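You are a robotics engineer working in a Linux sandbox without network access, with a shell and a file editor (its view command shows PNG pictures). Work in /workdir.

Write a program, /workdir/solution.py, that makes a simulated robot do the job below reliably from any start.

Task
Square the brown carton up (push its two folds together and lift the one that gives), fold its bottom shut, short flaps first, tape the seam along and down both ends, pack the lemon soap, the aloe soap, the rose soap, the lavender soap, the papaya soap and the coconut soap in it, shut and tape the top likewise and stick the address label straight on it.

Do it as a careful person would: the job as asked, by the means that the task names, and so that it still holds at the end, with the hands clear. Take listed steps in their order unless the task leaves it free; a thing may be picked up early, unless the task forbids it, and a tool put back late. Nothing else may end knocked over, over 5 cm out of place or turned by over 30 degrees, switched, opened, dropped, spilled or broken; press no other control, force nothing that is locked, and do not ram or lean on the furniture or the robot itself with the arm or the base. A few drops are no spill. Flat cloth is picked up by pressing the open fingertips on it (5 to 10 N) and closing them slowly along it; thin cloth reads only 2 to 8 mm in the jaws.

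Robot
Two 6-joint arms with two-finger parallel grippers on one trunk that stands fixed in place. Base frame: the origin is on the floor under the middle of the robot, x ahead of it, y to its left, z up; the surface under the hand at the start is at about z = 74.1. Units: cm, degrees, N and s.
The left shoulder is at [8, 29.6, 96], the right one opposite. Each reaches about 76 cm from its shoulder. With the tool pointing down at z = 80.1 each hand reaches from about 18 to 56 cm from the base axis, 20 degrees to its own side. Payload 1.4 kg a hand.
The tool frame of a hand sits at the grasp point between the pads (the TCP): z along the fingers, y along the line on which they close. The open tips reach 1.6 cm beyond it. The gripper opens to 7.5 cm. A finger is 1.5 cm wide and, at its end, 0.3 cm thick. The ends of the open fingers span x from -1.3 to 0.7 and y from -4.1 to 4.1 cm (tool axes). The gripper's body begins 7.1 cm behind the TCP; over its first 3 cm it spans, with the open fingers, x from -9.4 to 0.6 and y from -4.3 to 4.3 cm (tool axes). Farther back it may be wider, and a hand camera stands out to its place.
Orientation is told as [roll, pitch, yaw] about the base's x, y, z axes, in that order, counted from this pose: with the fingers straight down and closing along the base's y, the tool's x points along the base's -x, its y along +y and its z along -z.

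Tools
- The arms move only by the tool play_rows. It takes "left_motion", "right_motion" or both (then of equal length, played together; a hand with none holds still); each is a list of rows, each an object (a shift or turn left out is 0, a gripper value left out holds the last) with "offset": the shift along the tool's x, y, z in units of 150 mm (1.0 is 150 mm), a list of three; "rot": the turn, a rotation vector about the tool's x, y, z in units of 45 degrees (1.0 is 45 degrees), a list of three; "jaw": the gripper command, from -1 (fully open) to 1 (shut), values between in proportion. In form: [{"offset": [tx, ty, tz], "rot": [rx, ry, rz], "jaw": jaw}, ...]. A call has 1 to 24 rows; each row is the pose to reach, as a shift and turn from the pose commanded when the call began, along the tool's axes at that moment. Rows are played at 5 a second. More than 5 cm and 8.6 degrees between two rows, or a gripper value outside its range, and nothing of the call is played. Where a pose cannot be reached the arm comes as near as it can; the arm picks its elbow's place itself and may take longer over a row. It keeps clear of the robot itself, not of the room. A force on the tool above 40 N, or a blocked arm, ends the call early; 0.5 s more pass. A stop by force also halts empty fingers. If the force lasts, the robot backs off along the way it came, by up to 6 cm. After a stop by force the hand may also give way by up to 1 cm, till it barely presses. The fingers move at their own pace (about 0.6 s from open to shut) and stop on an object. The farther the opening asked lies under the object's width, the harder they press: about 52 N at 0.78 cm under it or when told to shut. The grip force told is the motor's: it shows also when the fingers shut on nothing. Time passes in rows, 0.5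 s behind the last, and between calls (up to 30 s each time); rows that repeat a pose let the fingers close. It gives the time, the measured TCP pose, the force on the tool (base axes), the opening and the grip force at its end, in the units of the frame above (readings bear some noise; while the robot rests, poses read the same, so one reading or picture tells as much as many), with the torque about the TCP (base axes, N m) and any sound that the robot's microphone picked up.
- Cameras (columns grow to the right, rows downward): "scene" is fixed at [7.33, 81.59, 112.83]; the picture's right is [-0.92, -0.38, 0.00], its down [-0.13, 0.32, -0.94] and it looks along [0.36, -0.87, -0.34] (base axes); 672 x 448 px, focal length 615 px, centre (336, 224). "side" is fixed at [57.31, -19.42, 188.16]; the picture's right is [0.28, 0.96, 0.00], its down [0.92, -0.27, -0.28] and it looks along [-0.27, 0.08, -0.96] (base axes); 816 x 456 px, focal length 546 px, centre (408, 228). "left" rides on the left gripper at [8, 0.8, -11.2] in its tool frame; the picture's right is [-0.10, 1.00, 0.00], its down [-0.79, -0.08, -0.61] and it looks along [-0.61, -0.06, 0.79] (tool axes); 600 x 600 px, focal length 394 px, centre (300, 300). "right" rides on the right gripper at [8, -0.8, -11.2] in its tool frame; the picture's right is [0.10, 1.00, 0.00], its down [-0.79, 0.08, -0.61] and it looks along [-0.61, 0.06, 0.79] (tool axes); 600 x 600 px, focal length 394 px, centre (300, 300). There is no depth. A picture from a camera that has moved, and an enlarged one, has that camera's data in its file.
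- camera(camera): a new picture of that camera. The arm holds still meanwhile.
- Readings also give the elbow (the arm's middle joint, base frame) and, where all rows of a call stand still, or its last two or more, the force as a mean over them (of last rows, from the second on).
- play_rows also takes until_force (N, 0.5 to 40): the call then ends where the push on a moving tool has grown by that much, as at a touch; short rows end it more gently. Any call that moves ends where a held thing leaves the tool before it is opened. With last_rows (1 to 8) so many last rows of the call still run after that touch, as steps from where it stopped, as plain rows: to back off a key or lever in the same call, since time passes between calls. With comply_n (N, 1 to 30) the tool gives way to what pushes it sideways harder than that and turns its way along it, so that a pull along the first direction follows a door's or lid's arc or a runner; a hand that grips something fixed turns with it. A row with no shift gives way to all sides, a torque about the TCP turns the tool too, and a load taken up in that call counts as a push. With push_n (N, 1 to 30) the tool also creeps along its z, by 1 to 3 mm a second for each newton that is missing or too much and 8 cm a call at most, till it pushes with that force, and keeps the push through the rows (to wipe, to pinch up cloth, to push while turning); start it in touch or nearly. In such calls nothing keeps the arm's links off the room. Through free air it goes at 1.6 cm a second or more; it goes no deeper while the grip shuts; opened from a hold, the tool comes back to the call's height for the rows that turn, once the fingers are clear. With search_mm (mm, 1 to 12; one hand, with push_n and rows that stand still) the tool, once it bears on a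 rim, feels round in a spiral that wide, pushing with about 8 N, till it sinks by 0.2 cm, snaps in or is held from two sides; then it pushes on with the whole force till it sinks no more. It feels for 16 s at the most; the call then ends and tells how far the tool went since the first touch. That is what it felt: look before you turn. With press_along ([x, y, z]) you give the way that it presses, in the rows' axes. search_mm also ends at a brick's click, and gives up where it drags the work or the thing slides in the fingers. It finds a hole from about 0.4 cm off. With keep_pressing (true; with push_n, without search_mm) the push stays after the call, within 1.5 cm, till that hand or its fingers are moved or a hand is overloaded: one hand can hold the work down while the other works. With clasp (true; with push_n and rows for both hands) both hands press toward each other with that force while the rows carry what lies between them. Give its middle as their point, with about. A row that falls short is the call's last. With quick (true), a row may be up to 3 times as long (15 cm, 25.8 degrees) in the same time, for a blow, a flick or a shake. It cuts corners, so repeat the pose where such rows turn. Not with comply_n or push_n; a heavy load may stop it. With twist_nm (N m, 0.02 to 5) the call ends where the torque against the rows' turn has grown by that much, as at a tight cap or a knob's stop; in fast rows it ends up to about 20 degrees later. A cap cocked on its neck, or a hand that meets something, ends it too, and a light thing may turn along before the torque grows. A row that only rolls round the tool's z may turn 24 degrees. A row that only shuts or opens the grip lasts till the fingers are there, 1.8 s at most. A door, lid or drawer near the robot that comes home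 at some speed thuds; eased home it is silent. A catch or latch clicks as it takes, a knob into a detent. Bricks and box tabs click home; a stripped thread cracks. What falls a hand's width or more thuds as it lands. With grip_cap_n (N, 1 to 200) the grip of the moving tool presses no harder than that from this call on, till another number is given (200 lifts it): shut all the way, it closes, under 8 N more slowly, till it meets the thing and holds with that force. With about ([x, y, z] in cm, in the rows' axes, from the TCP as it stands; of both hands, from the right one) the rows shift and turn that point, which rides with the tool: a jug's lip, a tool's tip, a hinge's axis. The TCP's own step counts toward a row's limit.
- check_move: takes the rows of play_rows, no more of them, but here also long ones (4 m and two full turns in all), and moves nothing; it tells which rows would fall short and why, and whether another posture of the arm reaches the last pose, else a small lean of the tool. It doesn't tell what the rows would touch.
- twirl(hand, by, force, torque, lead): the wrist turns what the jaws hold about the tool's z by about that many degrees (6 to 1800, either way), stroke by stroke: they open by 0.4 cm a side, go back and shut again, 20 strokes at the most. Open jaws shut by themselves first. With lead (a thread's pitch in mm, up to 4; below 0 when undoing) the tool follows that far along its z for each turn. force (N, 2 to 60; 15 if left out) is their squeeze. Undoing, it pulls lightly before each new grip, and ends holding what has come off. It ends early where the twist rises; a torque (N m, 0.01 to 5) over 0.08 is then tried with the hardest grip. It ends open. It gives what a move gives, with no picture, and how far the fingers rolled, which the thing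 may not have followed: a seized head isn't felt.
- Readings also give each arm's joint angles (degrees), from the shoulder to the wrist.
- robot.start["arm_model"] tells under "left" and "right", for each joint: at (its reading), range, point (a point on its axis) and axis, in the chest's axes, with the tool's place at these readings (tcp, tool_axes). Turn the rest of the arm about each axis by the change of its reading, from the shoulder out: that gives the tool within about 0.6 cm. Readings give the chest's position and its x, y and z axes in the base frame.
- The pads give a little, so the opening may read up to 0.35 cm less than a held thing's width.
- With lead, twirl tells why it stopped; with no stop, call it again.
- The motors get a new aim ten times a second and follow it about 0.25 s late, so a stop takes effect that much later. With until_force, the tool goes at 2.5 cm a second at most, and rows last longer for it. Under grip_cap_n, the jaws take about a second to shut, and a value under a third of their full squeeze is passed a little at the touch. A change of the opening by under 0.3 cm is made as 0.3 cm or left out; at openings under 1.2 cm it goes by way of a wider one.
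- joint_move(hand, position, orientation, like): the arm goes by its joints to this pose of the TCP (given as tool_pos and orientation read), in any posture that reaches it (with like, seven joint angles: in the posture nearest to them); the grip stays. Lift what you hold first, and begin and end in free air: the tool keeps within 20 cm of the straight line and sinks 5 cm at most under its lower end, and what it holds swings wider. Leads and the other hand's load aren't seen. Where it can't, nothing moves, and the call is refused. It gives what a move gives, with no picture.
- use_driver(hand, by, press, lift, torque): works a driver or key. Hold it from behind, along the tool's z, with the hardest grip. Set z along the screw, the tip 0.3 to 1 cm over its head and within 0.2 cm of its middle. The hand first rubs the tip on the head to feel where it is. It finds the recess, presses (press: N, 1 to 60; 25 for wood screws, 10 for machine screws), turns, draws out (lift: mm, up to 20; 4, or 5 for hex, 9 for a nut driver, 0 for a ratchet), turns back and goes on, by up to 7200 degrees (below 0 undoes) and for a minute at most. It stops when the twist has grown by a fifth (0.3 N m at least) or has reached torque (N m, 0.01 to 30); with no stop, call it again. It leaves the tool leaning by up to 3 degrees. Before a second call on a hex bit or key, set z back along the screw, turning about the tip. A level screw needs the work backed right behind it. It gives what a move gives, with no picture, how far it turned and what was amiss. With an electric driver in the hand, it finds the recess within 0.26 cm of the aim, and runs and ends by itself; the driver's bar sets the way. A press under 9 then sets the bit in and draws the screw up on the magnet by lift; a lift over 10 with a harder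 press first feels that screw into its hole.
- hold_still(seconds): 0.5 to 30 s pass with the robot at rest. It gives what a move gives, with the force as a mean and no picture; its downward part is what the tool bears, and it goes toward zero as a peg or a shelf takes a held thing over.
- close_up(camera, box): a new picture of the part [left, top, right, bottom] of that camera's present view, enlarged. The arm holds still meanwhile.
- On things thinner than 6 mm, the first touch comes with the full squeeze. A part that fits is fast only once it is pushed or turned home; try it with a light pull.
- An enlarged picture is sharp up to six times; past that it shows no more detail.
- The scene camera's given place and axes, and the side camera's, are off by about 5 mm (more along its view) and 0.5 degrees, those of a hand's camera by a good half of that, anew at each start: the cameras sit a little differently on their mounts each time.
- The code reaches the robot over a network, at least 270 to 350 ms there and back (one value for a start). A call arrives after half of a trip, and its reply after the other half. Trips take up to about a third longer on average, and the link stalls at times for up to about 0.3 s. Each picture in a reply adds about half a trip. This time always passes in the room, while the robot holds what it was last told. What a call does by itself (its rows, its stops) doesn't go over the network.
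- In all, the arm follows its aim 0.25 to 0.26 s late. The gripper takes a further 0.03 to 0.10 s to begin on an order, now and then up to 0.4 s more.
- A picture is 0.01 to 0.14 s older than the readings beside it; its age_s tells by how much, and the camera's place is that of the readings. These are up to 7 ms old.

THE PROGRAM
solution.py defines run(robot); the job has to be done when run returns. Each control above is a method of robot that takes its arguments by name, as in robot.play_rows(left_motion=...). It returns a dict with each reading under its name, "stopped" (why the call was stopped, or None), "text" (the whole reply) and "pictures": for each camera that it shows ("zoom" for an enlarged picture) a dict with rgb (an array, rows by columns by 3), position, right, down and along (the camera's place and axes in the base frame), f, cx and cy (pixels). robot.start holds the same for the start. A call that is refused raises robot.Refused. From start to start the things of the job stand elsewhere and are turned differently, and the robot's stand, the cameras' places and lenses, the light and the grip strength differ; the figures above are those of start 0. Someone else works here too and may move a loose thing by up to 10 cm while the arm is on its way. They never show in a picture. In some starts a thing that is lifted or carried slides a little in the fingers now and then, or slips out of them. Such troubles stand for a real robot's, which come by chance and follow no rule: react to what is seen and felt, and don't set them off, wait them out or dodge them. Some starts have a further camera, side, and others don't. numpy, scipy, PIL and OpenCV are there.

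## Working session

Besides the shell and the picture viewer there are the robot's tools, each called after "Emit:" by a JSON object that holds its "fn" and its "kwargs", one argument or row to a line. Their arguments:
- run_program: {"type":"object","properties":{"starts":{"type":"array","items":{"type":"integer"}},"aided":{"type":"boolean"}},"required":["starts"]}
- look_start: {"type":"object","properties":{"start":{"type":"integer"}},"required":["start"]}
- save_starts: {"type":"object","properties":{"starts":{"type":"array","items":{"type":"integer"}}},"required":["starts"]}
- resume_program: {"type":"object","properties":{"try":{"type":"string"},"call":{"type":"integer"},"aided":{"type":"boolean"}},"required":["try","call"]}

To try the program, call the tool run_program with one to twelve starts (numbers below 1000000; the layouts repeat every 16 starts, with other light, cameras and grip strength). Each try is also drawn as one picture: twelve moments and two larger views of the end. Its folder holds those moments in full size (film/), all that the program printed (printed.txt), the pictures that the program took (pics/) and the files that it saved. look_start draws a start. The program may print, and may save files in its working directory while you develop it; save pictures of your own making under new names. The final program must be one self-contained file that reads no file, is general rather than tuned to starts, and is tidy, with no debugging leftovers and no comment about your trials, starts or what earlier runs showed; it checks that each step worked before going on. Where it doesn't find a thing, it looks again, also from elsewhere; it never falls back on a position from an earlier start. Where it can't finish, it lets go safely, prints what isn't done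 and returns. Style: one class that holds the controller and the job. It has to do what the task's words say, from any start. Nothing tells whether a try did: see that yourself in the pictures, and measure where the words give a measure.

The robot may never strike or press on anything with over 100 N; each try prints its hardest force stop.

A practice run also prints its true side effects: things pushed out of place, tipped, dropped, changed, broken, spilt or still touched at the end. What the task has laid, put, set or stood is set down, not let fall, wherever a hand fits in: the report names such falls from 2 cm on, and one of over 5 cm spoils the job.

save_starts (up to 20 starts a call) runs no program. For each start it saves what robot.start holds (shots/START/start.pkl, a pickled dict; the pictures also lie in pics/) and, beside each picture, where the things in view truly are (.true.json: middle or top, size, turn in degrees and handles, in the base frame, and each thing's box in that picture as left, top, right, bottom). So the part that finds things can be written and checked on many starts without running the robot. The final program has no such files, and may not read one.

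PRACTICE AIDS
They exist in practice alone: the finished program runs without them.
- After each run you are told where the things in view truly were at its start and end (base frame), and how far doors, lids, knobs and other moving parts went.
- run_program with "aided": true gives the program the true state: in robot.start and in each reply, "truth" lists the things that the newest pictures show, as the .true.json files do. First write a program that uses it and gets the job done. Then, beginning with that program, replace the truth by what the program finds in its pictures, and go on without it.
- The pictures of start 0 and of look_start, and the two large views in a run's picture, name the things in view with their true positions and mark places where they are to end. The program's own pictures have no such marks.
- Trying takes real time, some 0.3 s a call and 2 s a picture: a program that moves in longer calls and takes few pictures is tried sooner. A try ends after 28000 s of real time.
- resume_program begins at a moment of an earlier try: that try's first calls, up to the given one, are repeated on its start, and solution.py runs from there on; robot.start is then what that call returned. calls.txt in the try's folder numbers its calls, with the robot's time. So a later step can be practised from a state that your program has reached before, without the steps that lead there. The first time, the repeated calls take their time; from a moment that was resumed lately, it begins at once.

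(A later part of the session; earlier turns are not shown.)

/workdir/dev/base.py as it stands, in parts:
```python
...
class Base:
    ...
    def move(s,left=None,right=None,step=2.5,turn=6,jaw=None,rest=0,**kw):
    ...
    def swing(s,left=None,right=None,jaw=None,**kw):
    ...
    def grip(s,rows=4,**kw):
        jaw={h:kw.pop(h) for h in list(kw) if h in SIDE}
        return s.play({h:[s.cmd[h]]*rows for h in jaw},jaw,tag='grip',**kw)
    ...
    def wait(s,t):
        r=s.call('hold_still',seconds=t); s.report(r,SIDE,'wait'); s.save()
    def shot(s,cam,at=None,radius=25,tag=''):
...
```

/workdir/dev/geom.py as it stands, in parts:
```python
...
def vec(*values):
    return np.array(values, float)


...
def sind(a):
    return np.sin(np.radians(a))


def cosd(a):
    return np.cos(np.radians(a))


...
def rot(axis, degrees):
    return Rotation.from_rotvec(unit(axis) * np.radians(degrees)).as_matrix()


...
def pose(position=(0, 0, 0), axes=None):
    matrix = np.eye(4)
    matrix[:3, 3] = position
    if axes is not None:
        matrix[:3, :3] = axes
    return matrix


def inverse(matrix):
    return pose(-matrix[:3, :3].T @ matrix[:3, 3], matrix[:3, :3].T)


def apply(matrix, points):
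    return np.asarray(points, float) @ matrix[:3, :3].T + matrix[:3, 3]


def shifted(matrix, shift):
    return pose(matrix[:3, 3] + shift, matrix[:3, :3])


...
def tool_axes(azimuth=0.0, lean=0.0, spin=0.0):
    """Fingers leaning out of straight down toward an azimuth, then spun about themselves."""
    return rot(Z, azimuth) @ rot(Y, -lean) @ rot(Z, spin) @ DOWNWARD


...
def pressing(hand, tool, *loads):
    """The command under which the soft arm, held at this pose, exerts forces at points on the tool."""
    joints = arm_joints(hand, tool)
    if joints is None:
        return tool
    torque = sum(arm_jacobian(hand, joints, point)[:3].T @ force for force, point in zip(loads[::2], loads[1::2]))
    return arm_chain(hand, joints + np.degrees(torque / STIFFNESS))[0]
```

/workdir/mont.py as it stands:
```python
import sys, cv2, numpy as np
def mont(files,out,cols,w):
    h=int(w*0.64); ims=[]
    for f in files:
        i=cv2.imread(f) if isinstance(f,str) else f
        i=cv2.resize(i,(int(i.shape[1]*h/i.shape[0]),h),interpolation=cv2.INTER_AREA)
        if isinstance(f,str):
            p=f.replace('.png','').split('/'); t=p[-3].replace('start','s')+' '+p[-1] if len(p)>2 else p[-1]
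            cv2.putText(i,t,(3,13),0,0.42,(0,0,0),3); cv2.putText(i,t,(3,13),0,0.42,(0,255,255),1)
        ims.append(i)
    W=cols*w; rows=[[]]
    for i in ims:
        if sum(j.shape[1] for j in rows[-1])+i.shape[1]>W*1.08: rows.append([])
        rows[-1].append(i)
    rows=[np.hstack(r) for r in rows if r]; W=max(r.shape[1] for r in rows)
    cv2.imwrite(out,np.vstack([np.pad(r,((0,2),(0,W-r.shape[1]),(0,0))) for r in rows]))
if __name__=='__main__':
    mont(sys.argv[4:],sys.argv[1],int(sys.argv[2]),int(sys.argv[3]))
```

```bash
cd /workdir && cat dev/exp.py && cat dev/viz.py && cat last.sh && cat solution.py && ls dev runs* 2>/dev/null | head -80; nproc; free -g
```

```text
from base import *
TIP=vec(-0.3,0,1.6); ROLLER=vec(23.3,-3.25,0); COM=vec(11.5,1.5,0)
def run(robot):
    s=Base(robot,('011_start15',38))
    zt=s.mem['zt']; H=s.mem['H']
    F=pose((42.3,1.6,zt),rot(Z,-9))
    def gun(p,phi,f=0,drag=0):
        A=F[:3,:3]@rot(X,-4)@rot(Z,90-phi); T=pose(apply(F,p)-A@ROLLER,A)@H
        return pressing('right',T,f*F[:3,1]+drag*F[:3,0],apply(inverse(H),ROLLER),4.3*Z,apply(inverse(H),COM))
    mid=apply(F,(0,-12,10))
    y=-11.7
    s.move(right=gun((-4,y,10),10,4),step=.7,rest=2)
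    s.shot('side',mid,8)
    s.move(right=gun((4,y,10),10,4),step=.7,rest=2)
    s.shot('side',mid,8)
    s.move(right=gun((4,y,10),10,4,3),step=.7,rest=2)
    s.move(right=gun((4,y,10),35,4,3),step=.7,rest=2)
    s.shot('side',mid,8);s.shot('scene',mid,8)
    s.move(right=gun((4,y,10),47,4,3),step=.7,rest=2)
    s.shot('side',mid,8)
    s.move(right=gun((7,y,10),47,4,3),step=.7,rest=2)
    s.shot('side',mid,8);s.shot('scene',mid,8)
    s.move(right=gun((7,-17,10),47,0),step=.7,rest=2)
    s.shot('side',mid,8);s.shot('scene',mid,8)
import cv2, pickle, numpy as np
from geom import *
def load(name):
    d=pickle.load(open(name+'.pkl','rb')); c=d['cam']; c['rgb']=cv2.imread(name+'.png')[:,:,::-1].copy(); return c,d
def proj(c,P):
    d=np.asarray(P,float)-c['position']; z=d@c['along']
    return np.stack([c['cx']+c['f']*(d@c['right'])/z,c['cy']+c['f']*(d@c['down'])/z],-1)
def rect(c,o,u,v,ur,vr,k=25,grid=True):
    a=np.arange(ur[0],ur[1],1/k); b=np.arange(vr[1],vr[0],-1/k)
    P=np.asarray(o)+a[None,:,None]*u+b[:,None,None]*v
    m=(proj(c,P)-.5).astype(np.float32)
    im=cv2.remap(c['rgb'][:,:,::-1].copy(),m[...,0],m[...,1],cv2.INTER_CUBIC)
    if grid:
        ov=im.copy()
        for x in range(int(ur[0]),int(ur[1])+1):
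            px=int((x-ur[0])*k); cv2.line(ov,(px,0),(px,9999),(255,255,0) if x%5==0 else (160,160,160),1)
            if x%5==0: cv2.putText(im,str(x),(px+2,12),0,.45,(0,255,255),1);cv2.putText(ov,str(x),(px+2,12),0,.45,(0,255,255),1)
        for y in range(int(vr[0]),int(vr[1])+1):
            py=int((vr[1]-y)*k); cv2.line(ov,(0,py),(9999,py),(255,255,0) if y%5==0 else (160,160,160),1)
            if y%5==0: cv2.putText(im,str(y),(2,py-2),0,.45,(0,255,255),1);cv2.putText(ov,str(y),(2,py-2),0,.45,(0,255,255),1)
        im=cv2.addWeighted(im,.65,ov,.35,0)
    return im
#!/bin/bash
# last.sh COLS W [glob] : print log of the newest run, montage its shots into tmp/m.png
d=$(ls -d /workdir/runs/* | tail -1); echo $d; cut -c1-${CUT:-260} $d/log.txt | grep -E "${G:-.}"; grep -A30 Traceback $d/printed.txt | tail -8
python3 /workdir/mont.py /workdir/tmp/m.png ${1:-3} ${2:-600} $d/im/*${3}*.png
import sys; sys.path.insert(0,'/workdir/dev'); sys.dont_write_bytecode=True
def run(robot):
    import exp, shutil, traceback
    shutil.copy('/workdir/dev/exp.py','exp_copy.py')
    exp.run(robot)
dev:
base.py
exp.py
geom.py
t_kin.py
viz.py

runs:
002_start1
003_start2
004_start0
005_start9
006_start9
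007_start15
008_start15
009_start15
010_start15
011_start15
012_start15
2
               total        used        free      shared  buff/cache   available
Mem:               3           0           3           0           0           3
Swap:              0           0           0
```

View /workdir/start0/pics/000_scene.png

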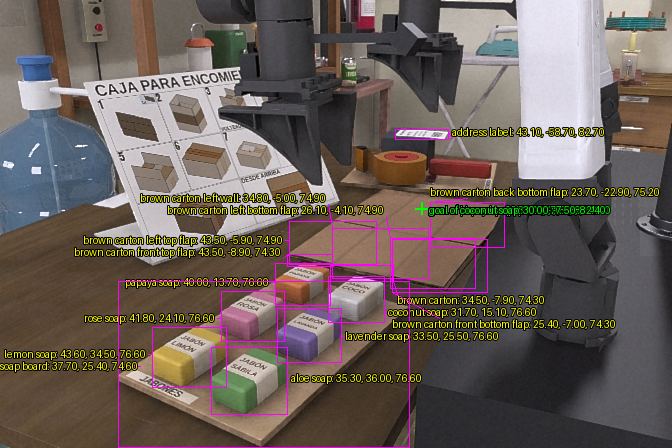

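View /workdir/start0/pics/000_side.png

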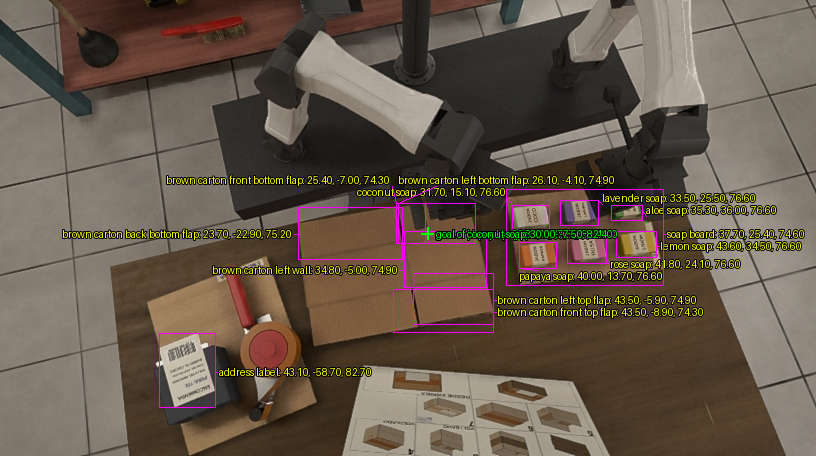

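```bash
cd /workdir && ls shots/0 shots/0/pics runs/012_start15 runs/012_start15/im runs/011_start15/im pics tmp; cat shots/0/pics/*side*.true.json | head -c 6000
```

```text
pics:

runs/011_start15/im:
029_right_.pkl
029_right_.png
033_scene_.pkl
033_scene_.png
035_scene_.pkl
035_scene_.png
037_side_.pkl
037_side_.png
038_side_.pkl
038_side_.png
040_side_.pkl
040_side_.png
042_side_.pkl
042_side_.png
043_scene_.pkl
043_scene_.png
045_side_.pkl
045_side_.png
047_side_.pkl
047_side_.png
049_side_.pkl
049_side_.png
050_scene_.pkl
050_scene_.png

runs/012_start15:
calls.txt
exp_copy.py
film
film.png
im
log.txt
pics
printed.txt
solution.py
st

runs/012_start15/im:
040_side_.pkl
040_side_.png
042_side_.pkl
042_side_.png
045_side_.pkl
045_side_.png
046_scene_.pkl
046_scene_.png
048_side_.pkl
048_side_.png
050_side_.pkl
050_side_.png
051_scene_.pkl
051_scene_.png
053_side_.pkl
053_side_.png
054_scene_.pkl
054_scene_.png

shots/0:
pics
start.pkl

shots/0/pics:
000_left.json
000_left.png
000_left.true.json
000_right.json
000_right.png
000_right.true.json
000_scene.json
000_scene.png
000_scene.true.json
000_side.json
000_side.png
000_side.true.json

tmp:
m.png
m1.png
m2.png
{"time_s": 0.0, "things": [{"name": "brown carton", "centre": [34.5, -7.9, 74.3], "size": [22.0, 10.1, 0.4], "yaw": -96.0, "tilt": 0, "foot_top_z": [74.1, 74.4]}, {"name": "lemon soap", "centre": [43.6, 34.5, 76.6], "size": [4.5, 6.9, 2.9], "yaw": 170.0, "tilt": 0, "foot_top_z": [75.1, 78.0], "box": [616, 231, 656, 257]}, {"name": "brown carton inside", "top": [30.0, -7.5, 82.4], "size": [20.8, 14.8], "yaw": -96.0}, {"name": "aloe soap", "centre": [35.3, 36.0, 76.6], "size": [4.5, 6.9, 2.9], "yaw": 170.0, "tilt": 0, "foot_top_z": [75.1, 78.0], "box": [611, 205, 642, 220]}, {"name": "rose soap", "centre": [41.8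, 24.1, 76.6], "size": [4.5, 6.9, 2.9], "yaw": 170.0, "tilt": 0, "foot_top_z": [75.1, 78.0], "box": [567, 237, 606, 263]}, {"name": "lavender soap", "centre": [33.5, 25.5, 76.6], "size": [4.5, 6.9, 2.9], "yaw": 170.0, "tilt": 0, "foot_top_z": [75.1, 78.0], "box": [560, 200, 598, 225]}, {"name": "papaya soap", "centre": [40.0, 13.7, 76.6], "size": [4.5, 6.9, 2.9], "yaw": 170.0, "tilt": 0, "foot_top_z": [75.1, 78.0], "box": [519, 242, 556, 268]}, {"name": "coconut soap", "centre": [31.7, 15.1, 76.6], "size": [4.5, 6.9, 2.9], "yaw": 170.0, "tilt": 0, "foot_top_z": [75.1, 78.0], "box": [512, 205, 549, 230]}, {"name": "address label", "centre": [43.1, -58.7, 82.7], "size": [7.6, 11.4, 0.0], "yaw": -84.0, "tilt": 0, "foot_top_z": [82.6, 82.8], "box": [159, 333, 215, 407]}, {"name": "soap board", "centre": [37.7, 25.4, 74.6], "size": [19.5, 30.5, 1.1], "yaw": 170.0, "tilt": 0, "foot_top_z": [74.1, 75.1], "box": [506, 189, 663, 285]}, {"name": "brown carton left bottom flap", "centre": [26.1, -4.1, 74.9], "handles": [[22.6, -6.3, 75.0]], "moves": "turns", "axis": [-0.1, -0.99, 0.03], "pivot": [30.1, -4.5, 74.9], "now": 0.0, "shut_open": [90.0, 0.0], "box": [398, 203, 475, 243]}, {"name": "brown carton front bottom flap", "centre": [25.4, -7.0, 74.3], "handles": [[22.5, -3.1, 74.3]], "moves": "turns", "axis": [0.1, 0.99, 0.0], "pivot": [29.4, -7.4, 74.3], "now": 0.0, "shut_open": [90.0, 0.0], "box": [396, 203, 425, 243]}, {"name": "brown carton left wall", "centre": [34.8, -5.0, 74.9], "moves": "turns", "axis": [-0.99, 0.1, 0.0], "pivot": [33.9, -12.9, 75.0], "now": 2.0, "shut_open": [90.0, 0.0], "box": [404, 231, 486, 287]}, {"name": "brown carton left top flap", "centre": [43.5, -5.9, 74.9], "handles": [[46.7, -6.2, 74.9]], "moves": "turns", "axis": [0.1, 0.99, -0.03], "pivot":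 [39.4, -5.4, 74.9], "now": 0.0, "shut_open": [90.0, 0.0], "box": [413, 273, 493, 324]}, {"name": "brown carton back bottom flap", "centre": [23.7, -22.9, 75.2], "handles": [[20.1, -26.1, 75.2]], "moves": "turns", "axis": [-0.1, -0.99, 0.0], "pivot": [27.8, -23.3, 75.2], "now": 0.0, "shut_open": [90.0, 0.0], "box": [298, 207, 402, 259]}, {"name": "brown carton front top flap", "centre": [43.5, -8.9, 74.3], "handles": [[46.7, -9.2, 74.3]], "moves": "turns", "axis": [-0.1, -0.99, 0.0], "pivot": [39.5, -8.5, 74.3], "now": 0.0, "shut_open": [90.0, 0.0], "box": [393, 289, 493, 332]}]}
```

```bash
cd /workdir && python3 mont.py tmp/m.png 2 800 runs/012_start15/im/040_side_.png runs/012_start15/im/045_side_.png runs/012_start15/im/046_scene_.png runs/012_start15/im/053_side_.png runs/011_start15/im/033_scene_.png runs/011_start15/im/035_scene_.png; cat runs/011_start15/exp_copy.py
```

```text
from base import *
TIP=vec(-0.3,0,1.6); ROLLER=vec(23.3,-3.25,0)
def run(robot):
    s=Base(robot,('010_start15',26))
    zt=s.mem['zt']
    F=pose((42.3,1.6,zt),rot(Z,-9))
    def tip(h,p,A,f=(0,0,0)):
        return pressing(h,F@pose(vec(*p)-A@TIP,A),F[:3,:3]@vec(*f),TIP)
    A=tool_axes(-40,25)
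    s.move(right=shifted(s.cmd['right'],(0,-8,3)))
    s.swing(right=pose((40,-38,95),tool_axes(0,10)),left=tip('left',(0,20,22),A),jaw={'right':5})
    s.shot('right')
    g=s.truth['red tape gun']; G=pose(g['handles'][0],rot(Z,g['yaw'])); s.mem['G']=G
    H=pose((1.5,0,-0.6),tool_axes(0,15)); s.mem['H']=H
    s.move(right=[shifted(G@H,6*Z),shifted(G@H,-0.4*Z)],left=[tip('left',(0,0,21),A),tip('left',(0,0,16.7),A)],step=1.5)
    s.move(left=tip('left',(0,0,16.7),A,(0,0,-10)))
    s.grip(right=0)
    s.shot('scene',apply(G,(8,0,3)),12)
    s.move(right=shifted(G@H,10*Z),step=1,rest=3)
    s.shot('scene',apply(G,(8,0,10)),12)
    def gun(p,phi,f=0):
        A=F[:3,:3]@rot(Z,90-phi); T=pose(apply(F,p)-A@ROLLER,A)@H
        return pressing('right',T,f*F[:3,1],apply(inverse(H),ROLLER))
    mid=apply(F,(0,-13,9))
    s.move(right=gun((-4,-17,10),10),rest=2)
    s.shot('side',mid,12)
    s.move(right=gun((-4,-12.6,10),10,3),step=.7,rest=2)
    s.shot('side',mid,12)
    s.move(right=gun((4,-12.6,10),10,3),step=.7,rest=2)
    s.shot('side',mid,12);s.shot('scene',mid,12)
    s.move(right=gun((4,-12.6,10),35,3),step=.7,rest=2)
    s.shot('side',mid,12)
    s.move(right=gun((4,-12.6,10),55,3),step=.7,rest=2)
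    s.shot('side',mid,12)
    s.move(right=gun((6,-17,10),55,0),step=.7,rest=2)
    s.shot('side',mid,12);s.shot('scene',mid,12)
```

View /workdir/tmp/m.png

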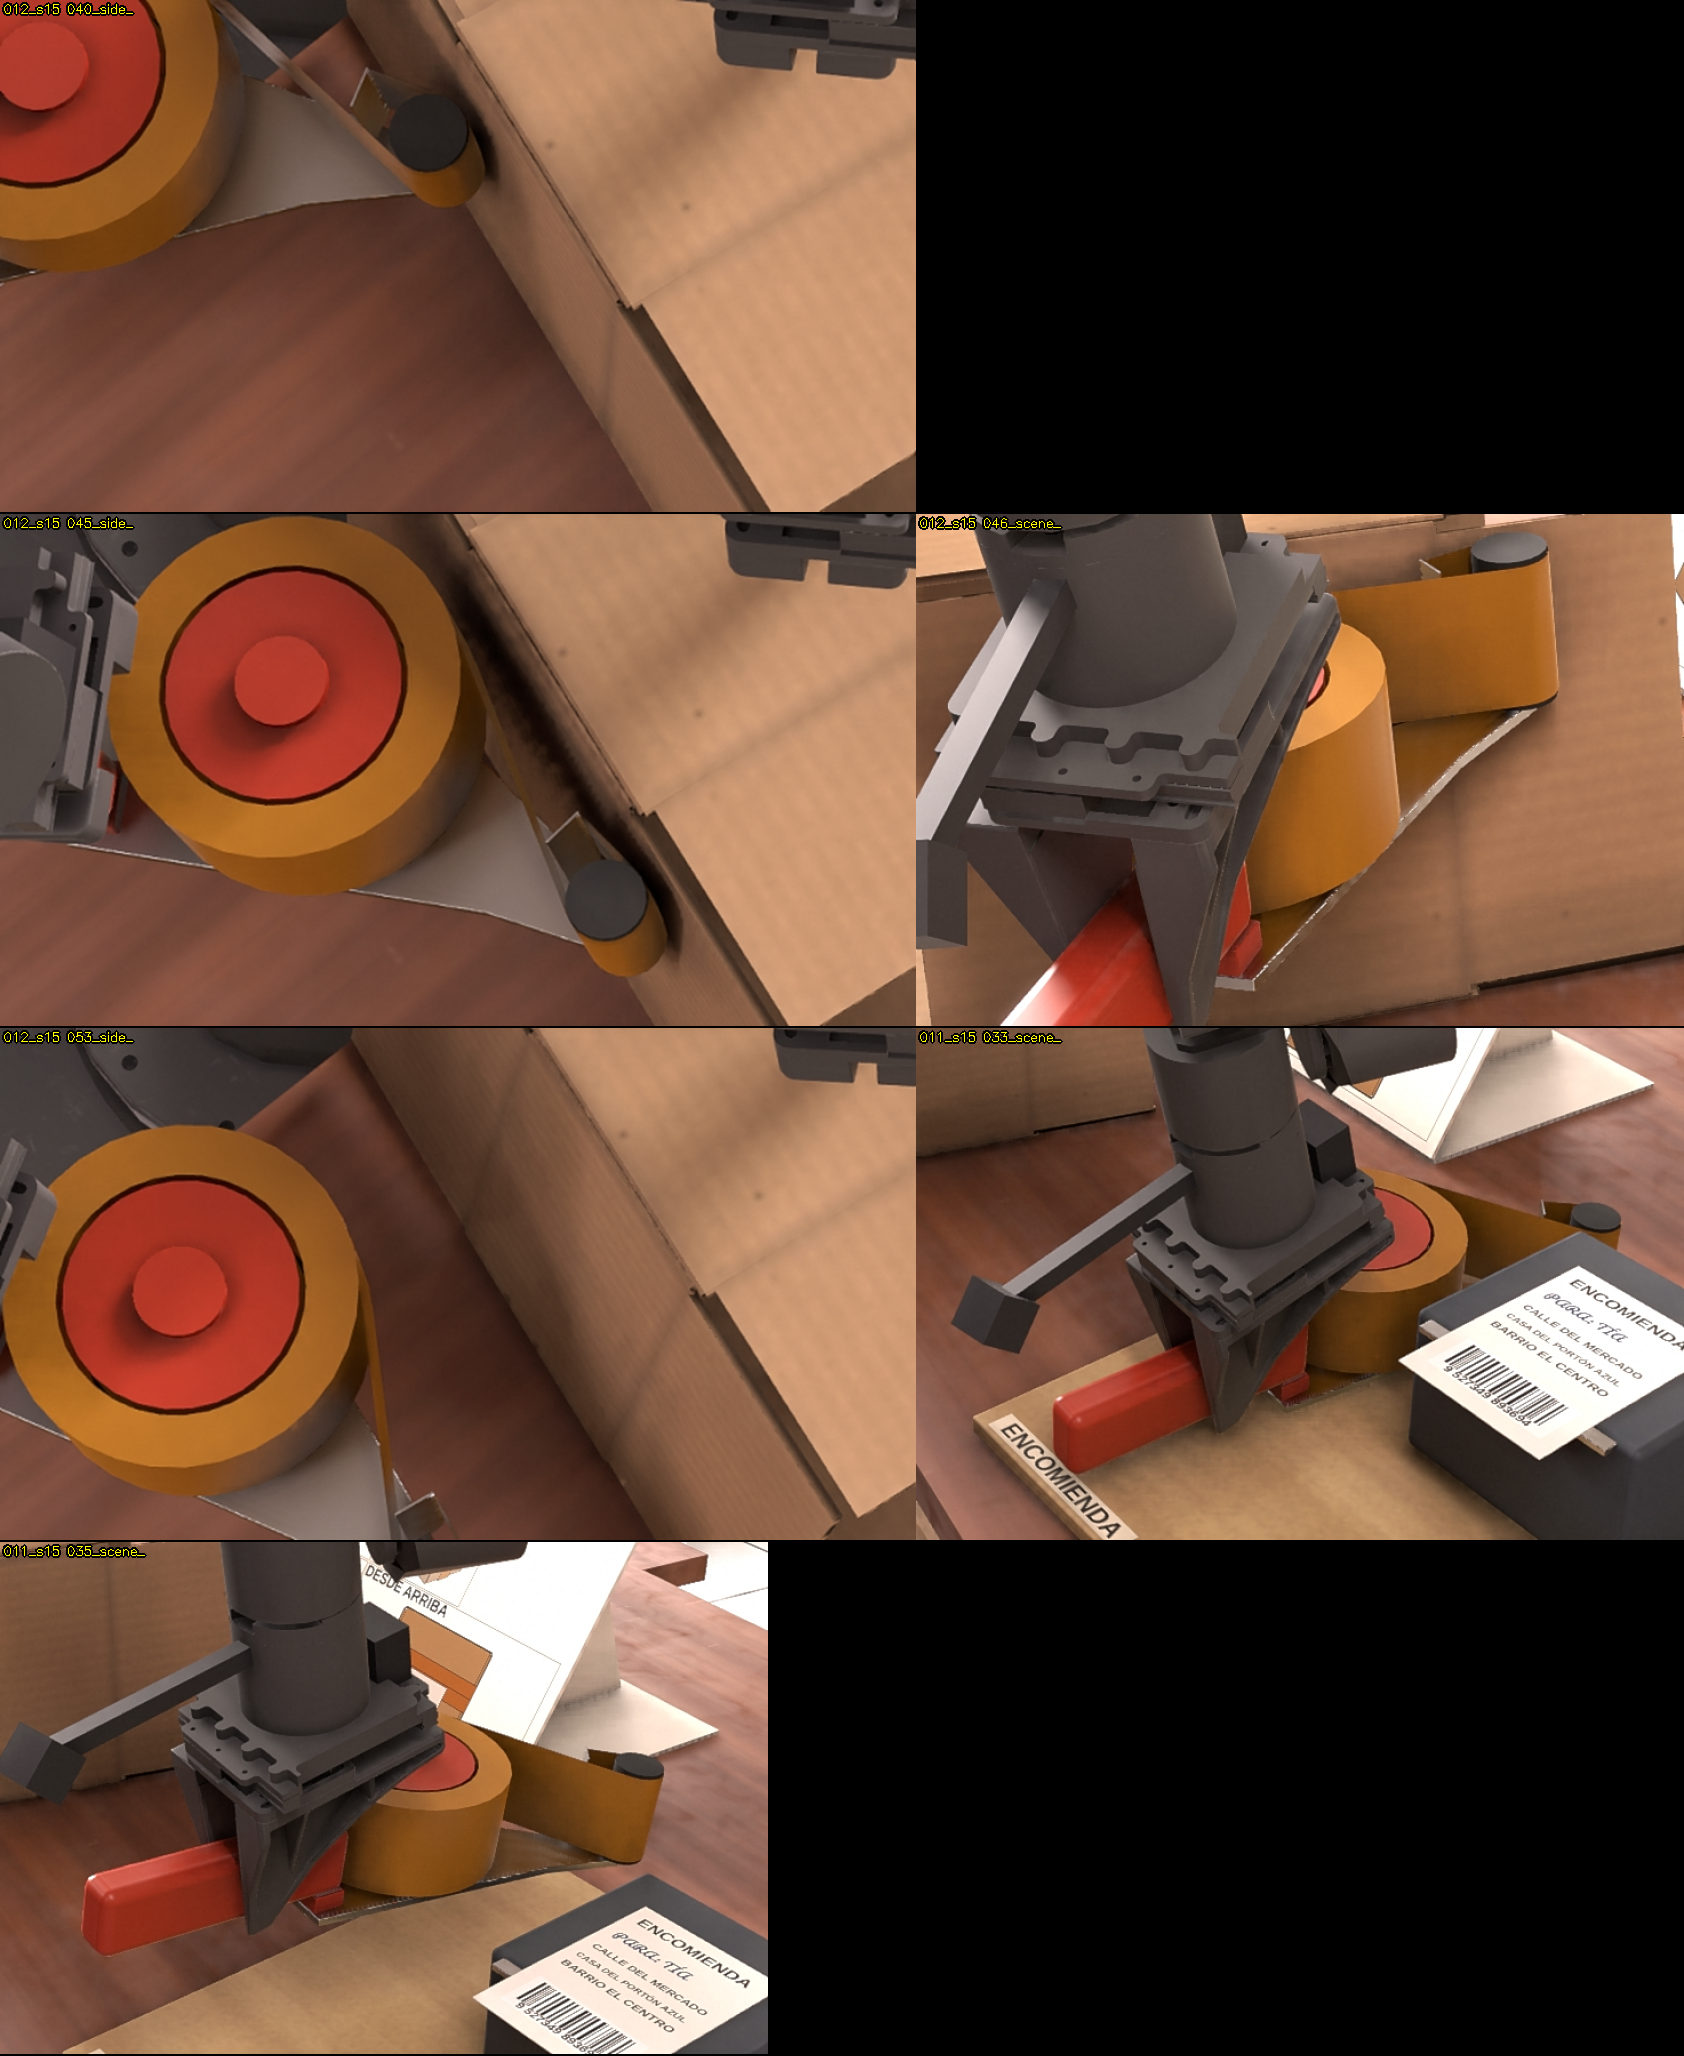

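```bash
cd /workdir && cat > dev/exp.py <<'EOF'
from base import *
TIP=vec(-0.3,0,1.6)
def run(robot):
    s=Base(robot,('010_start15',26))
    zt=s.mem['zt']
    F=pose((42.3,1.6,zt),rot(Z,-9))
    def tip(h,p,A,f=(0,0,0)):
        return pressing(h,F@pose(vec(*p)-A@TIP,A),F[:3,:3]@vec(*f),TIP)
    A=tool_axes(-60,30)
    s.move(right=shifted(s.cmd['right'],(0,-8,3)))
    def flap(a,r=6,f=0,lean=None):
        d=vec(-cosd(a),0,-sind(a)); n=vec(-sind(a),0,cosd(a))
        B=tool_axes(25,25+a*0.3)
        return tip('right',vec(-5.05,-2,16.36)+r*d+0.4*n,B,-f*n)
    s.swing(right=shifted(flap(0),(0,-15,5)),left=tip('left',(2,20,22),A),jaw={'right':0,'left':7.5})
    s.move(right=[shifted(flap(0),4*Z)]*2,left=[tip('left',(2,3,21),A),tip('left',(2,3,16.7),A)],step=1.5)
    s.move(left=tip('left',(2,3,16.7),A,(0,0,-14)))
    mid=apply(F,(-5,0,10))
    for a0,a1,hold in ((0,45,0),(0,90,0),(30,90,15),(40,115,5),(50,140,5),(60,160,5)):
        s.move(right=[flap(a,f=3*(a-a0)/(a1-a0)) for a in np.linspace(a0,a1,10)],rest=3)
        if hold: s.wait(hold)
        s.shot('scene',mid,18,tag=f'held{a1}')
        s.move(right=[flap(a) for a in np.linspace(a1,max(a1-90,-10),8)],rest=3)
        s.shot('scene',mid,18,tag=f'free{a1}')
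    s.wait(20)
    s.shot('scene',mid,18,tag=f'later')
EOF
```

```text
(no output)
```

Emit:
{"fn": "resume_program", "kwargs": {
  "try": "010_start15",
  "call": 26,
  "aided": true
}}

```text
start 15: the program ran to its end; ended at 188 s after 34 calls; force stops 0; side effects: soap carton back is still touched; picture: runs/013_start15/film.png
truly, at the start (base frame, cm): brown carton middle [44.2, 7.4, 75.4], turned -94.0 degrees; lemon soap middle [38.8, 31.3, 77.6], turned -26.0 degrees; brown carton inside top [39.7, 7.6, 83.5], turned -94.0 degrees; aloe soap middle [46.4, 27.6, 77.6], turned -26.0 degrees; rose soap middle [43.1, 40.0, 77.6], turned -26.0 degrees; lavender soap middle [50.7, 36.2, 77.6], turned -26.0 degrees; papaya soap middle [47.4, 48.6, 77.6], turned -26.0 degrees; coconut soap middle [55.0, 44.8, 77.6], turned -26.0 degrees; address label middle [50.4, -50.9, 83.8], turned -83.0 degrees; brown carton back bottom flap middle [34.1, -8.0, 76.3], turned to 0.0 degrees (shut 90.0, open 0.0); brown carton right bottom flap middle [34.3, -11.1, 75.6], turned to -0.0 degrees (shut 90.0, open 0.0); brown carton front bottom flap middle [35.0, 7.9, 75.4], turned to 0.0 degrees (shut 90.0, open 0.0); brown carton left bottom flap middle [35.6, 10.9, 76.0], turned to 0.0 degrees (shut 90.0, open 0.0); soap board middle [46.7, 37.6, 75.7], turned -26.0 degrees; brown carton back wall middle [43.2, -8.6, 76.3], turned to 178.0 degrees (shut 90.0, open 0.0); brown carton right wall middle [43.0, -11.6, 75.6], turned to 2.0 degrees (shut 90.0, open 0.0)
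truly, at the end (base frame, cm): brown carton middle [44.4, 1.8, 75.4], turned -88.0 degrees; lemon soap middle [38.8, 31.3, 77.6], turned -26.0 degrees; aloe soap middle [46.6, 27.6, 77.6], turned -26.0 degrees; lavender soap middle [50.7, 36.2, 77.6], turned -26.0 degrees; papaya soap middle [47.4, 48.6, 77.6], turned -26.0 degrees; coconut soap middle [55.0, 44.8, 77.6], turned -26.0 degrees; address label middle [50.4, -50.9, 83.8], turned -83.0 degrees; brown carton back wall middle [44.4, 2.5, 91.7], turned to 87.5 degrees (shut 90.0, open 0.0); brown carton back bottom flap middle [37.8, 2.3, 88.0], turned to 67.7 degrees (shut 90.0, open 0.0); brown carton back top flap middle [53.5, 2.7, 91.7], turned to 0.0 degrees (shut 90.0, open 0.0); brown carton right bottom flap middle [36.0, -9.3, 83.5], turned to -0.0 degrees (shut 90.0, open 0.0); brown carton front bottom flap middle [35.3, 1.5, 75.4], turned to 0.8 degrees (shut 90.0, open 0.0); brown carton left wall middle [44.1, 13.3, 83.5], turned to 92.5 degrees (shut 90.0, open 0.0); brown carton right wall middle [44.8, -9.1, 83.6], turned to 92.5 degrees (shut 90.0, open 0.0); brown carton left bottom flap middle [35.4, 13.1, 83.5], turned to -1.4 degrees (shut 90.0, open 0.0); brown carton left top flap middle [52.8, 13.5, 83.5], turned to 0.8 degrees (shut 90.0, open 0.0)
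truly, parts that move: brown carton back bottom flap turns from 90 (shut) to 0 (open) degrees: 0 at the start, 0 to 114.2 on the way, 67.7 at the end; brown carton right bottom flap turns from 90 (shut) to 0 (open) degrees: -0 at the start, -0 to -0 on the way, -0 at the end; brown carton front bottom flap turns from 90 (shut) to 0 (open) degrees: 0 at the start, 0 to 0.8 on the way, 0.8 at the end; brown carton left bottom flap turns from 90 (shut) to 0 (open) degrees: 0 at the start, -5.5 to 0 on the way, -1.4 at the end; brown carton back wall turns from 90 (shut) to 0 (open) degrees: 178 at the start, 85.5 to 178 on the way, 87.5 at the end; brown carton right wall turns from 90 (shut) to 0 (open) degrees: 2 at the start, 2 to 94.5 on the way, 92.5 at the end; brown carton right top flap turns from 90 (shut) to 0 (open) degrees: -0 at the start, -0 to -0 on the way, -0 at the end; brown carton left wall turns from 90 (shut) to 0 (open) degrees: 93.2 at the start, 92.3 to 94.5 on the way, 92.5 at the end
```

```bash
cd /workdir && CUT=200 ./last.sh 4 420
```

```text
/workdir/runs/013_start15
#27 t=79.3  | R [ 39.5 -22.7  91.7] e[-0.4  0.  -0.7] a1.5 F[-0.7  0.1 -1. ] w0.0
#28 t=81.9  | L [46.9 22.2 97.7] e[-0.1  0.2 -0.8] a1.8 F[-0.1  0.2 -0.8] w7.51 | R [ 30.2 -14.1  98.3] e[ 0.  -0.2  0. ] a0.4 F[1.9 0.9 1.1] w0.0
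#29 t=85.8  | L [44.5  5.2 94. ] e[ 0.1 -0.   0.8] a0.9 F[-0.8 -0.6  1.3] w7.51 | R [30.1  0.8 97.4] e[-0.1 -0.3  0.2] a0.5 F[-0.3 -1.9 -0.3] w0.0
#30 t=87.2  | L [44.3  5.4 93.7] e[ 3.5 -2.7  5.8] a14.0 F[ 1.7  0.4 16. ] w7.51
#31 t=90.9  | R [31.5  0.9 89.5] e[-0.2  0.8  1.2] a2.0 F[-3.5  0.3  6. ] w0.0
#32 shot scene held45: C[42.3, 1.6, 75.4] yaw-99.0 tilt0 fbf=0.8 kbf=44.8 ktf=0 kw=86.1 lbf=-0.7 ltf=0.8 lw=93.9 rbf=-0 rw=93.9
#33 t=94.4  | R [30.3  1.  94.5] e[-0.1 -0.1  0.2] a0.6 F[-1.  -1.3 -0.6] w0.0
#34 shot scene free45: C[42.3, 1.6, 75.4] yaw-99.0 tilt0 fbf=0.8 kbf=21.5 ktf=0 kw=85.9 lbf=-0.9 ltf=0.8 lw=94.1 rbf=-0 rw=94.1
#35 t=98.3  | R [34.3  1.2 87. ] e[-2.1  1.5 -0.1] a5.2 F[-7.   0.5  2.9] w0.0
#36 shot scene held90: C[43.2, 1.6, 75.4] yaw-95.0 tilt0 fbf=0.8 kbf=70.9 ktf=0 kw=85.5 lbf=-5.5 ltf=0.8 lw=94.5 rbf=-0 rw=94.5
#37 t=102.0  | R [30.   0.9 93.3] e[-0.2 -0.2  0.1] a0.8 F[-0.7 -1.  -0.4] w0.0
#38 shot scene free90: C[43.2, 1.6, 75.4] yaw-95.0 tilt0 fbf=0.8 kbf=36.8 ktf=0 kw=85.8 lbf=-1.5 ltf=0.8 lw=94.2 rbf=-0 rw=94.2
#39 t=106.2  | R [34.4  1.1 86.9] e[-2.   1.3 -0.2] a4.9 F[-5.9  0.8  2.3] w0.0
#40 t=122.0 wait | L [44.9  5.6 93.6] e[ 4.1 -2.5  5.8] a14.8 F[ 2.5 -0.1 13.5] w7.47 | R [34.5  0.9 86.9] e[-1.9  1.2 -0.2] a4.8 F[-5.4  0.6  2.2] w0.0
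#41 shot scene held90: C[43.3, 1.6, 75.4] yaw-95.0 tilt0 fbf=0.8 kbf=73.2 ktf=0 kw=86.2 lbf=-4.4 ltf=0.8 lw=93.8 rbf=-0 rw=93.8
#42 t=125.6  | R [29.9  1.  93.3] e[-0.2 -0.1 -0. ] a0.7 F[-0.9 -1.4 -0.3] w0.0
#43 shot scene free90: C[43.3, 1.6, 75.4] yaw-95.0 tilt0 fbf=0.8 kbf=42.5 ktf=0 kw=86.3 lbf=-1.5 ltf=0.8 lw=93.8 rbf=-0 rw=93.8
#44 t=129.8  | R [37.   0.5 86.9] e[-2.1  0.8 -1.2] a6.1 F[-5.   0.6  0.4] w0.0
#45 t=135.5 wait | L [45.   5.3 93.7] e[ 4.2 -2.8  5.8] a15.4 F[ 3. -0. 13.] w7.47 | R [37.   0.5 86.9] e[-2.   0.8 -1.2] a6.0 F[-4.5  0.4  0.3] w0.0
#46 shot scene held115: C[43.6, 1.7, 75.4] yaw-93.0 tilt0 fbf=0.8 kbf=94 ktf=0 kw=87.7 lbf=-1.5 ltf=0.8 lw=92.3 rbf=-0 rw=92.3
#47 t=139.2  | R [30.3  0.6 90. ] e[-0.1 -0.4 -0.6] a1.0 F[-0.2 -1.  -0.5] w0.0
#48 shot scene free115: C[43.6, 1.7, 75.4] yaw-93.0 tilt0 fbf=0.8 kbf=53.7 ktf=0 kw=87.7 lbf=-1.5 ltf=0.8 lw=92.3 rbf=-0 rw=92.3
#49 t=143.3  | R [38.7 -0.1 87.3] e[-2.3  0.3 -2.6] a7.8 F[-5.5  0.4 -1. ] w0.0
#50 t=149.1 wait | L [45.3  5.3 93.7] e[ 4.4 -2.8  5.9] a15.9 F[ 3.2  0.1 13.1] w7.47 | R [38.7 -0.1 87.3] e[-2.3  0.3 -2.6] a7.7 F[-4.7  0.3 -1.3] w0.0
#51 shot scene held140: C[44.0, 1.7, 75.4] yaw-91.0 tilt0 fbf=0.8 kbf=107.7 ktf=0 kw=87.6 lbf=-1.5 ltf=0.8 lw=92.4 rbf=-0 rw=92.4
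#52 t=152.8  | R [31.7  0.2 87.4] e[ 0.  -0.5 -0.9] a1.3 F[ 0.2 -0.  -1. ] w0.0
#53 shot scene free140: C[44.0, 1.7, 75.4] yaw-91.0 tilt0 fbf=0.8 kbf=63.4 ktf=0 kw=87.7 lbf=-1.5 ltf=0.8 lw=92.3 rbf=-0 rw=92.3
#54 t=156.7  | R [39.6 -0.3 88.2] e[-2.3  0.1 -3.6] a9.0 F[-5.6 -0.  -1.6] w0.0
#55 t=162.4 wait | L [45.6  5.3 93.8] e[ 4.8 -2.8  5.9] a16.5 F[ 3.5  0.1 12.6] w7.47 | R [39.6 -0.3 88.2] e[-2.3  0.1 -3.6] a8.9 F[-5.3  0.1 -1.9] w0.0
#56 shot scene held160: C[44.6, 1.8, 75.4] yaw-88.0 tilt0 fbf=0.8 kbf=114.2 ktf=0 kw=87.5 lbf=-1.4 ltf=0.8 lw=92.5 rbf=-0 rw=92.5
#57 t=166.2  | R [33.2 -0.1 86.2] e[-0.1 -0.5 -0.7] a1.2 F[ 0.2  0.  -0.9] w0.0
#58 shot scene free160: C[44.6, 1.8, 75.4] yaw-88.0 tilt0 fbf=0.8 kbf=67.7 ktf=0 kw=87.7 lbf=-1.4 ltf=0.8 lw=92.3 rbf=-0 rw=92.3
#59 t=187.5 wait | L [45.5  5.2 93.7] e[ 4.7 -2.8  5.9] a16.3 F[ 2.5  0.5 14.9] w7.47 | R [33.2 -0.  86.2] e[-0.1 -0.5 -0.7] a1.2 F[ 0.1 -0.3 -0.7] w0.0
#60 shot scene later: C[44.4, 1.8, 75.4] yaw-88.0 tilt0 fbf=0.8 kbf=67.7 ktf=0 kw=87.5 lbf=-1.4 ltf=0.8 lw=92.5 rbf=-0 rw=92.5
```

View /workdir/tmp/m.png

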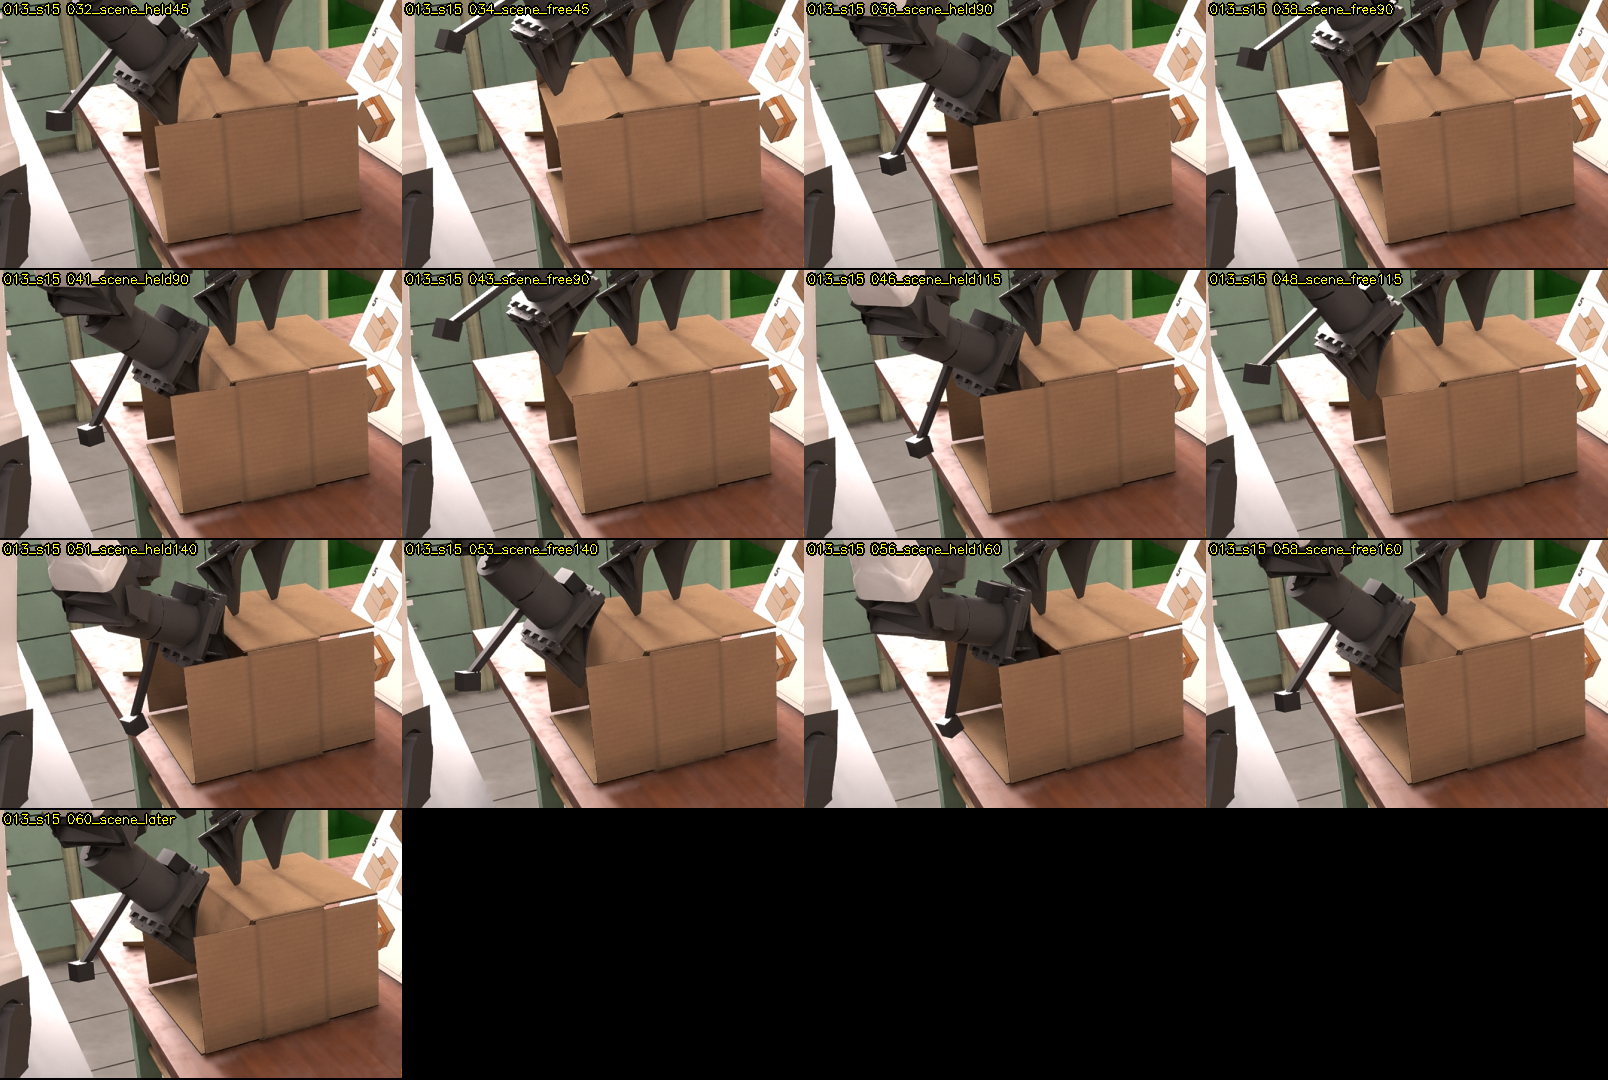

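```bash
cd /workdir
cat > dev/exp.py <<'EOF'
from base import *
TIP=vec(-0.3,0,1.6); ROLLER=vec(23.3,-3.25,0); COM=vec(11.5,1.5,0)
def run(robot):
    s=Base(robot)
    c=s.truth['brown carton']; zt=c['foot_top_z'][0]; s.mem['zt']=zt
    F=pose((*c['centre'][:2],zt),rot(Z,c['yaw']+90)); s.mem['F']=F
    def tip(h,p,A,f=(0,0,0)):
        return pressing(h,F@pose(vec(*p)-A@TIP,A),F[:3,:3]@vec(*f),TIP)
    A=tool_axes(-80,35)
    s.swing(right=pose((40,-38,95),tool_axes(0,10)),left=tip('left',(0,2,12),A),jaw={'right':5})
    s.shot('right')
    g=s.truth['red tape gun']; G=pose(g['handles'][0],rot(Z,g['yaw'])); s.mem['G']=G
    H=pose((3,0,-0.4),tool_axes(0,40)); s.mem['H']=H
    s.move(right=[shifted(G@H,6*Z),shifted(G@H,-0.4*Z)],left=[tip('left',(0,2,5),A),tip('left',(0,2,0.8),A)],step=1.5)
    s.move(left=tip('left',(0,2,0.8),A,(0,0,-12)))
    s.grip(right=0)
    s.move(right=shifted(G@H,20*Z),step=2)
    def gun(p,phi,f=0,drag=0):
        A=F[:3,:3]@np.array([-Z,X,-Y]).T@rot(Z,-phi); T=pose(apply(F,p)-A@ROLLER,A)@H
        return pressing('right',T,-f*Z-drag*F[:3,0],apply(inverse(H),ROLLER),4.3*Z,apply(inverse(H),COM))
    s.swing(right=gun((10,-18,10),-20))
    mid=apply(F,(4,-18,5))
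    s.move(right=gun((10,-18,5),-20),rest=2)
    s.shot('scene',mid,12);s.shot('left')
    s.move(right=gun((10,-18,2),-20,4),step=.7,rest=2)
    s.shot('scene',mid,8)
    s.move(right=gun((3,-18,2),-20,4),step=.7,rest=2)
    s.shot('scene',mid,8)
    s.move(right=gun((3,-18,2),-20,12),step=.7,rest=2)
    s.move(right=gun((-3,-18,2),-20,12),step=.7,rest=2)
    s.shot('scene',mid,8);s.shot('left')
    s.move(right=gun((-3,-18,5),-20,0),step=.7,rest=2)
    s.shot('scene',mid,8);s.shot('left')
EOF
```

```text
(no output)
```

Emit:
{"fn": "run_program", "kwargs": {
  "starts": [15],
  "aided": true
}}

```text
start 15: the program ran to its end; ended at 40 s after 21 calls; force stops 0; side effects: pc gun is still touched; soap carton left is still touched; picture: runs/014_start15/film.png
truly, at the start (base frame, cm): brown carton middle [44.2, 7.4, 75.4], turned -94.0 degrees; lemon soap middle [38.8, 31.3, 77.6], turned -26.0 degrees; brown carton inside top [39.7, 7.6, 83.5], turned -94.0 degrees; aloe soap middle [46.4, 27.6, 77.6], turned -26.0 degrees; rose soap middle [43.1, 40.0, 77.6], turned -26.0 degrees; lavender soap middle [50.7, 36.2, 77.6], turned -26.0 degrees; papaya soap middle [47.4, 48.6, 77.6], turned -26.0 degrees; coconut soap middle [55.0, 44.8, 77.6], turned -26.0 degrees; address label middle [50.4, -50.9, 83.8], turned -83.0 degrees; brown carton back bottom flap middle [34.1, -8.0, 76.3], turned to 0.0 degrees (shut 90.0, open 0.0); brown carton right bottom flap middle [34.3, -11.1, 75.6], turned to -0.0 degrees (shut 90.0, open 0.0); brown carton front bottom flap middle [35.0, 7.9, 75.4], turned to 0.0 degrees (shut 90.0, open 0.0); brown carton left bottom flap middle [35.6, 10.9, 76.0], turned to 0.0 degrees (shut 90.0, open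 0.0); soap board middle [46.7, 37.6, 75.7], turned -26.0 degrees; brown carton back wall middle [43.2, -8.6, 76.3], turned to 178.0 degrees (shut 90.0, open 0.0); brown carton right wall middle [43.0, -11.6, 75.6], turned to 2.0 degrees (shut 90.0, open 0.0)
truly, at the end (base frame, cm): brown carton middle [44.2, 7.3, 75.4], turned -94.0 degrees; lemon soap middle [38.8, 31.3, 77.6], turned -26.0 degrees; brown carton inside top [39.7, 7.6, 83.5], turned -94.0 degrees; aloe soap middle [46.4, 27.6, 77.6], turned -26.0 degrees; rose soap middle [43.1, 40.0, 77.6], turned -26.0 degrees; lavender soap middle [50.7, 36.2, 77.6], turned -26.0 degrees; papaya soap middle [47.4, 48.6, 77.6], turned -26.0 degrees; coconut soap middle [55.0, 44.8, 77.6], turned -26.0 degrees; address label middle [50.4, -50.9, 83.8], turned -83.0 degrees; brown carton left wall middle [44.4, 10.3, 76.0], turned to 2.0 degrees (shut 90.0, open 0.0); red tape gun middle [39.6, -10.9, 94.3], turned 9.0 degrees; brown carton left top flap middle [53.1, 9.8, 76.0], turned to 0.0 degrees (shut 90.0, open 0.0); brown carton left bottom flap middle [35.6, 10.9, 76.0], turned to 0.0 degrees (shut 90.0, open 0.0); brown carton front top flap middle [53.3, 6.8, 75.4], turned to 0.0 degrees (shut 90.0, open 0.0); brown carton front bottom flap middle [35.1, 7.9, 75.4], turned to 0.0 degrees (shut 90.0, open 0.0); brown carton back wall middle [43.2, -8.6, 76.3], turned to 178.0 degrees (shut 90.0, open 0.0)
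truly, parts that move: brown carton back bottom flap turns from 90 (shut) to 0 (open) degrees: 0 at the start, 0 to 0 on the way, 0 at the end; brown carton right bottom flap turns from 90 (shut) to 0 (open) degrees: -0 at the start, -0 to -0 on the way, -0 at the end; brown carton front bottom flap turns from 90 (shut) to 0 (open) degrees: 0 at the start, 0 to 0 on the way, 0 at the end; brown carton left bottom flap turns from 90 (shut) to 0 (open) degrees: 0 at the start, 0 to 0 on the way, 0 at the end; brown carton back wall turns from 90 (shut) to 0 (open) degrees: 178 at the start, 178 to 178 on the way, 178 at the end; brown carton right wall turns from 90 (shut) to 0 (open) degrees: 2 at the start, 2 to 2 on the way, 2 at the end; brown carton left wall turns from 90 (shut) to 0 (open) degrees: 2 at the start, 2 to 2 on the way, 2 at the end; brown carton left top flap turns from 90 (shut) to 0 (open) degrees: 0 at the start, 0 to 0 on the way, 0 at the end
```

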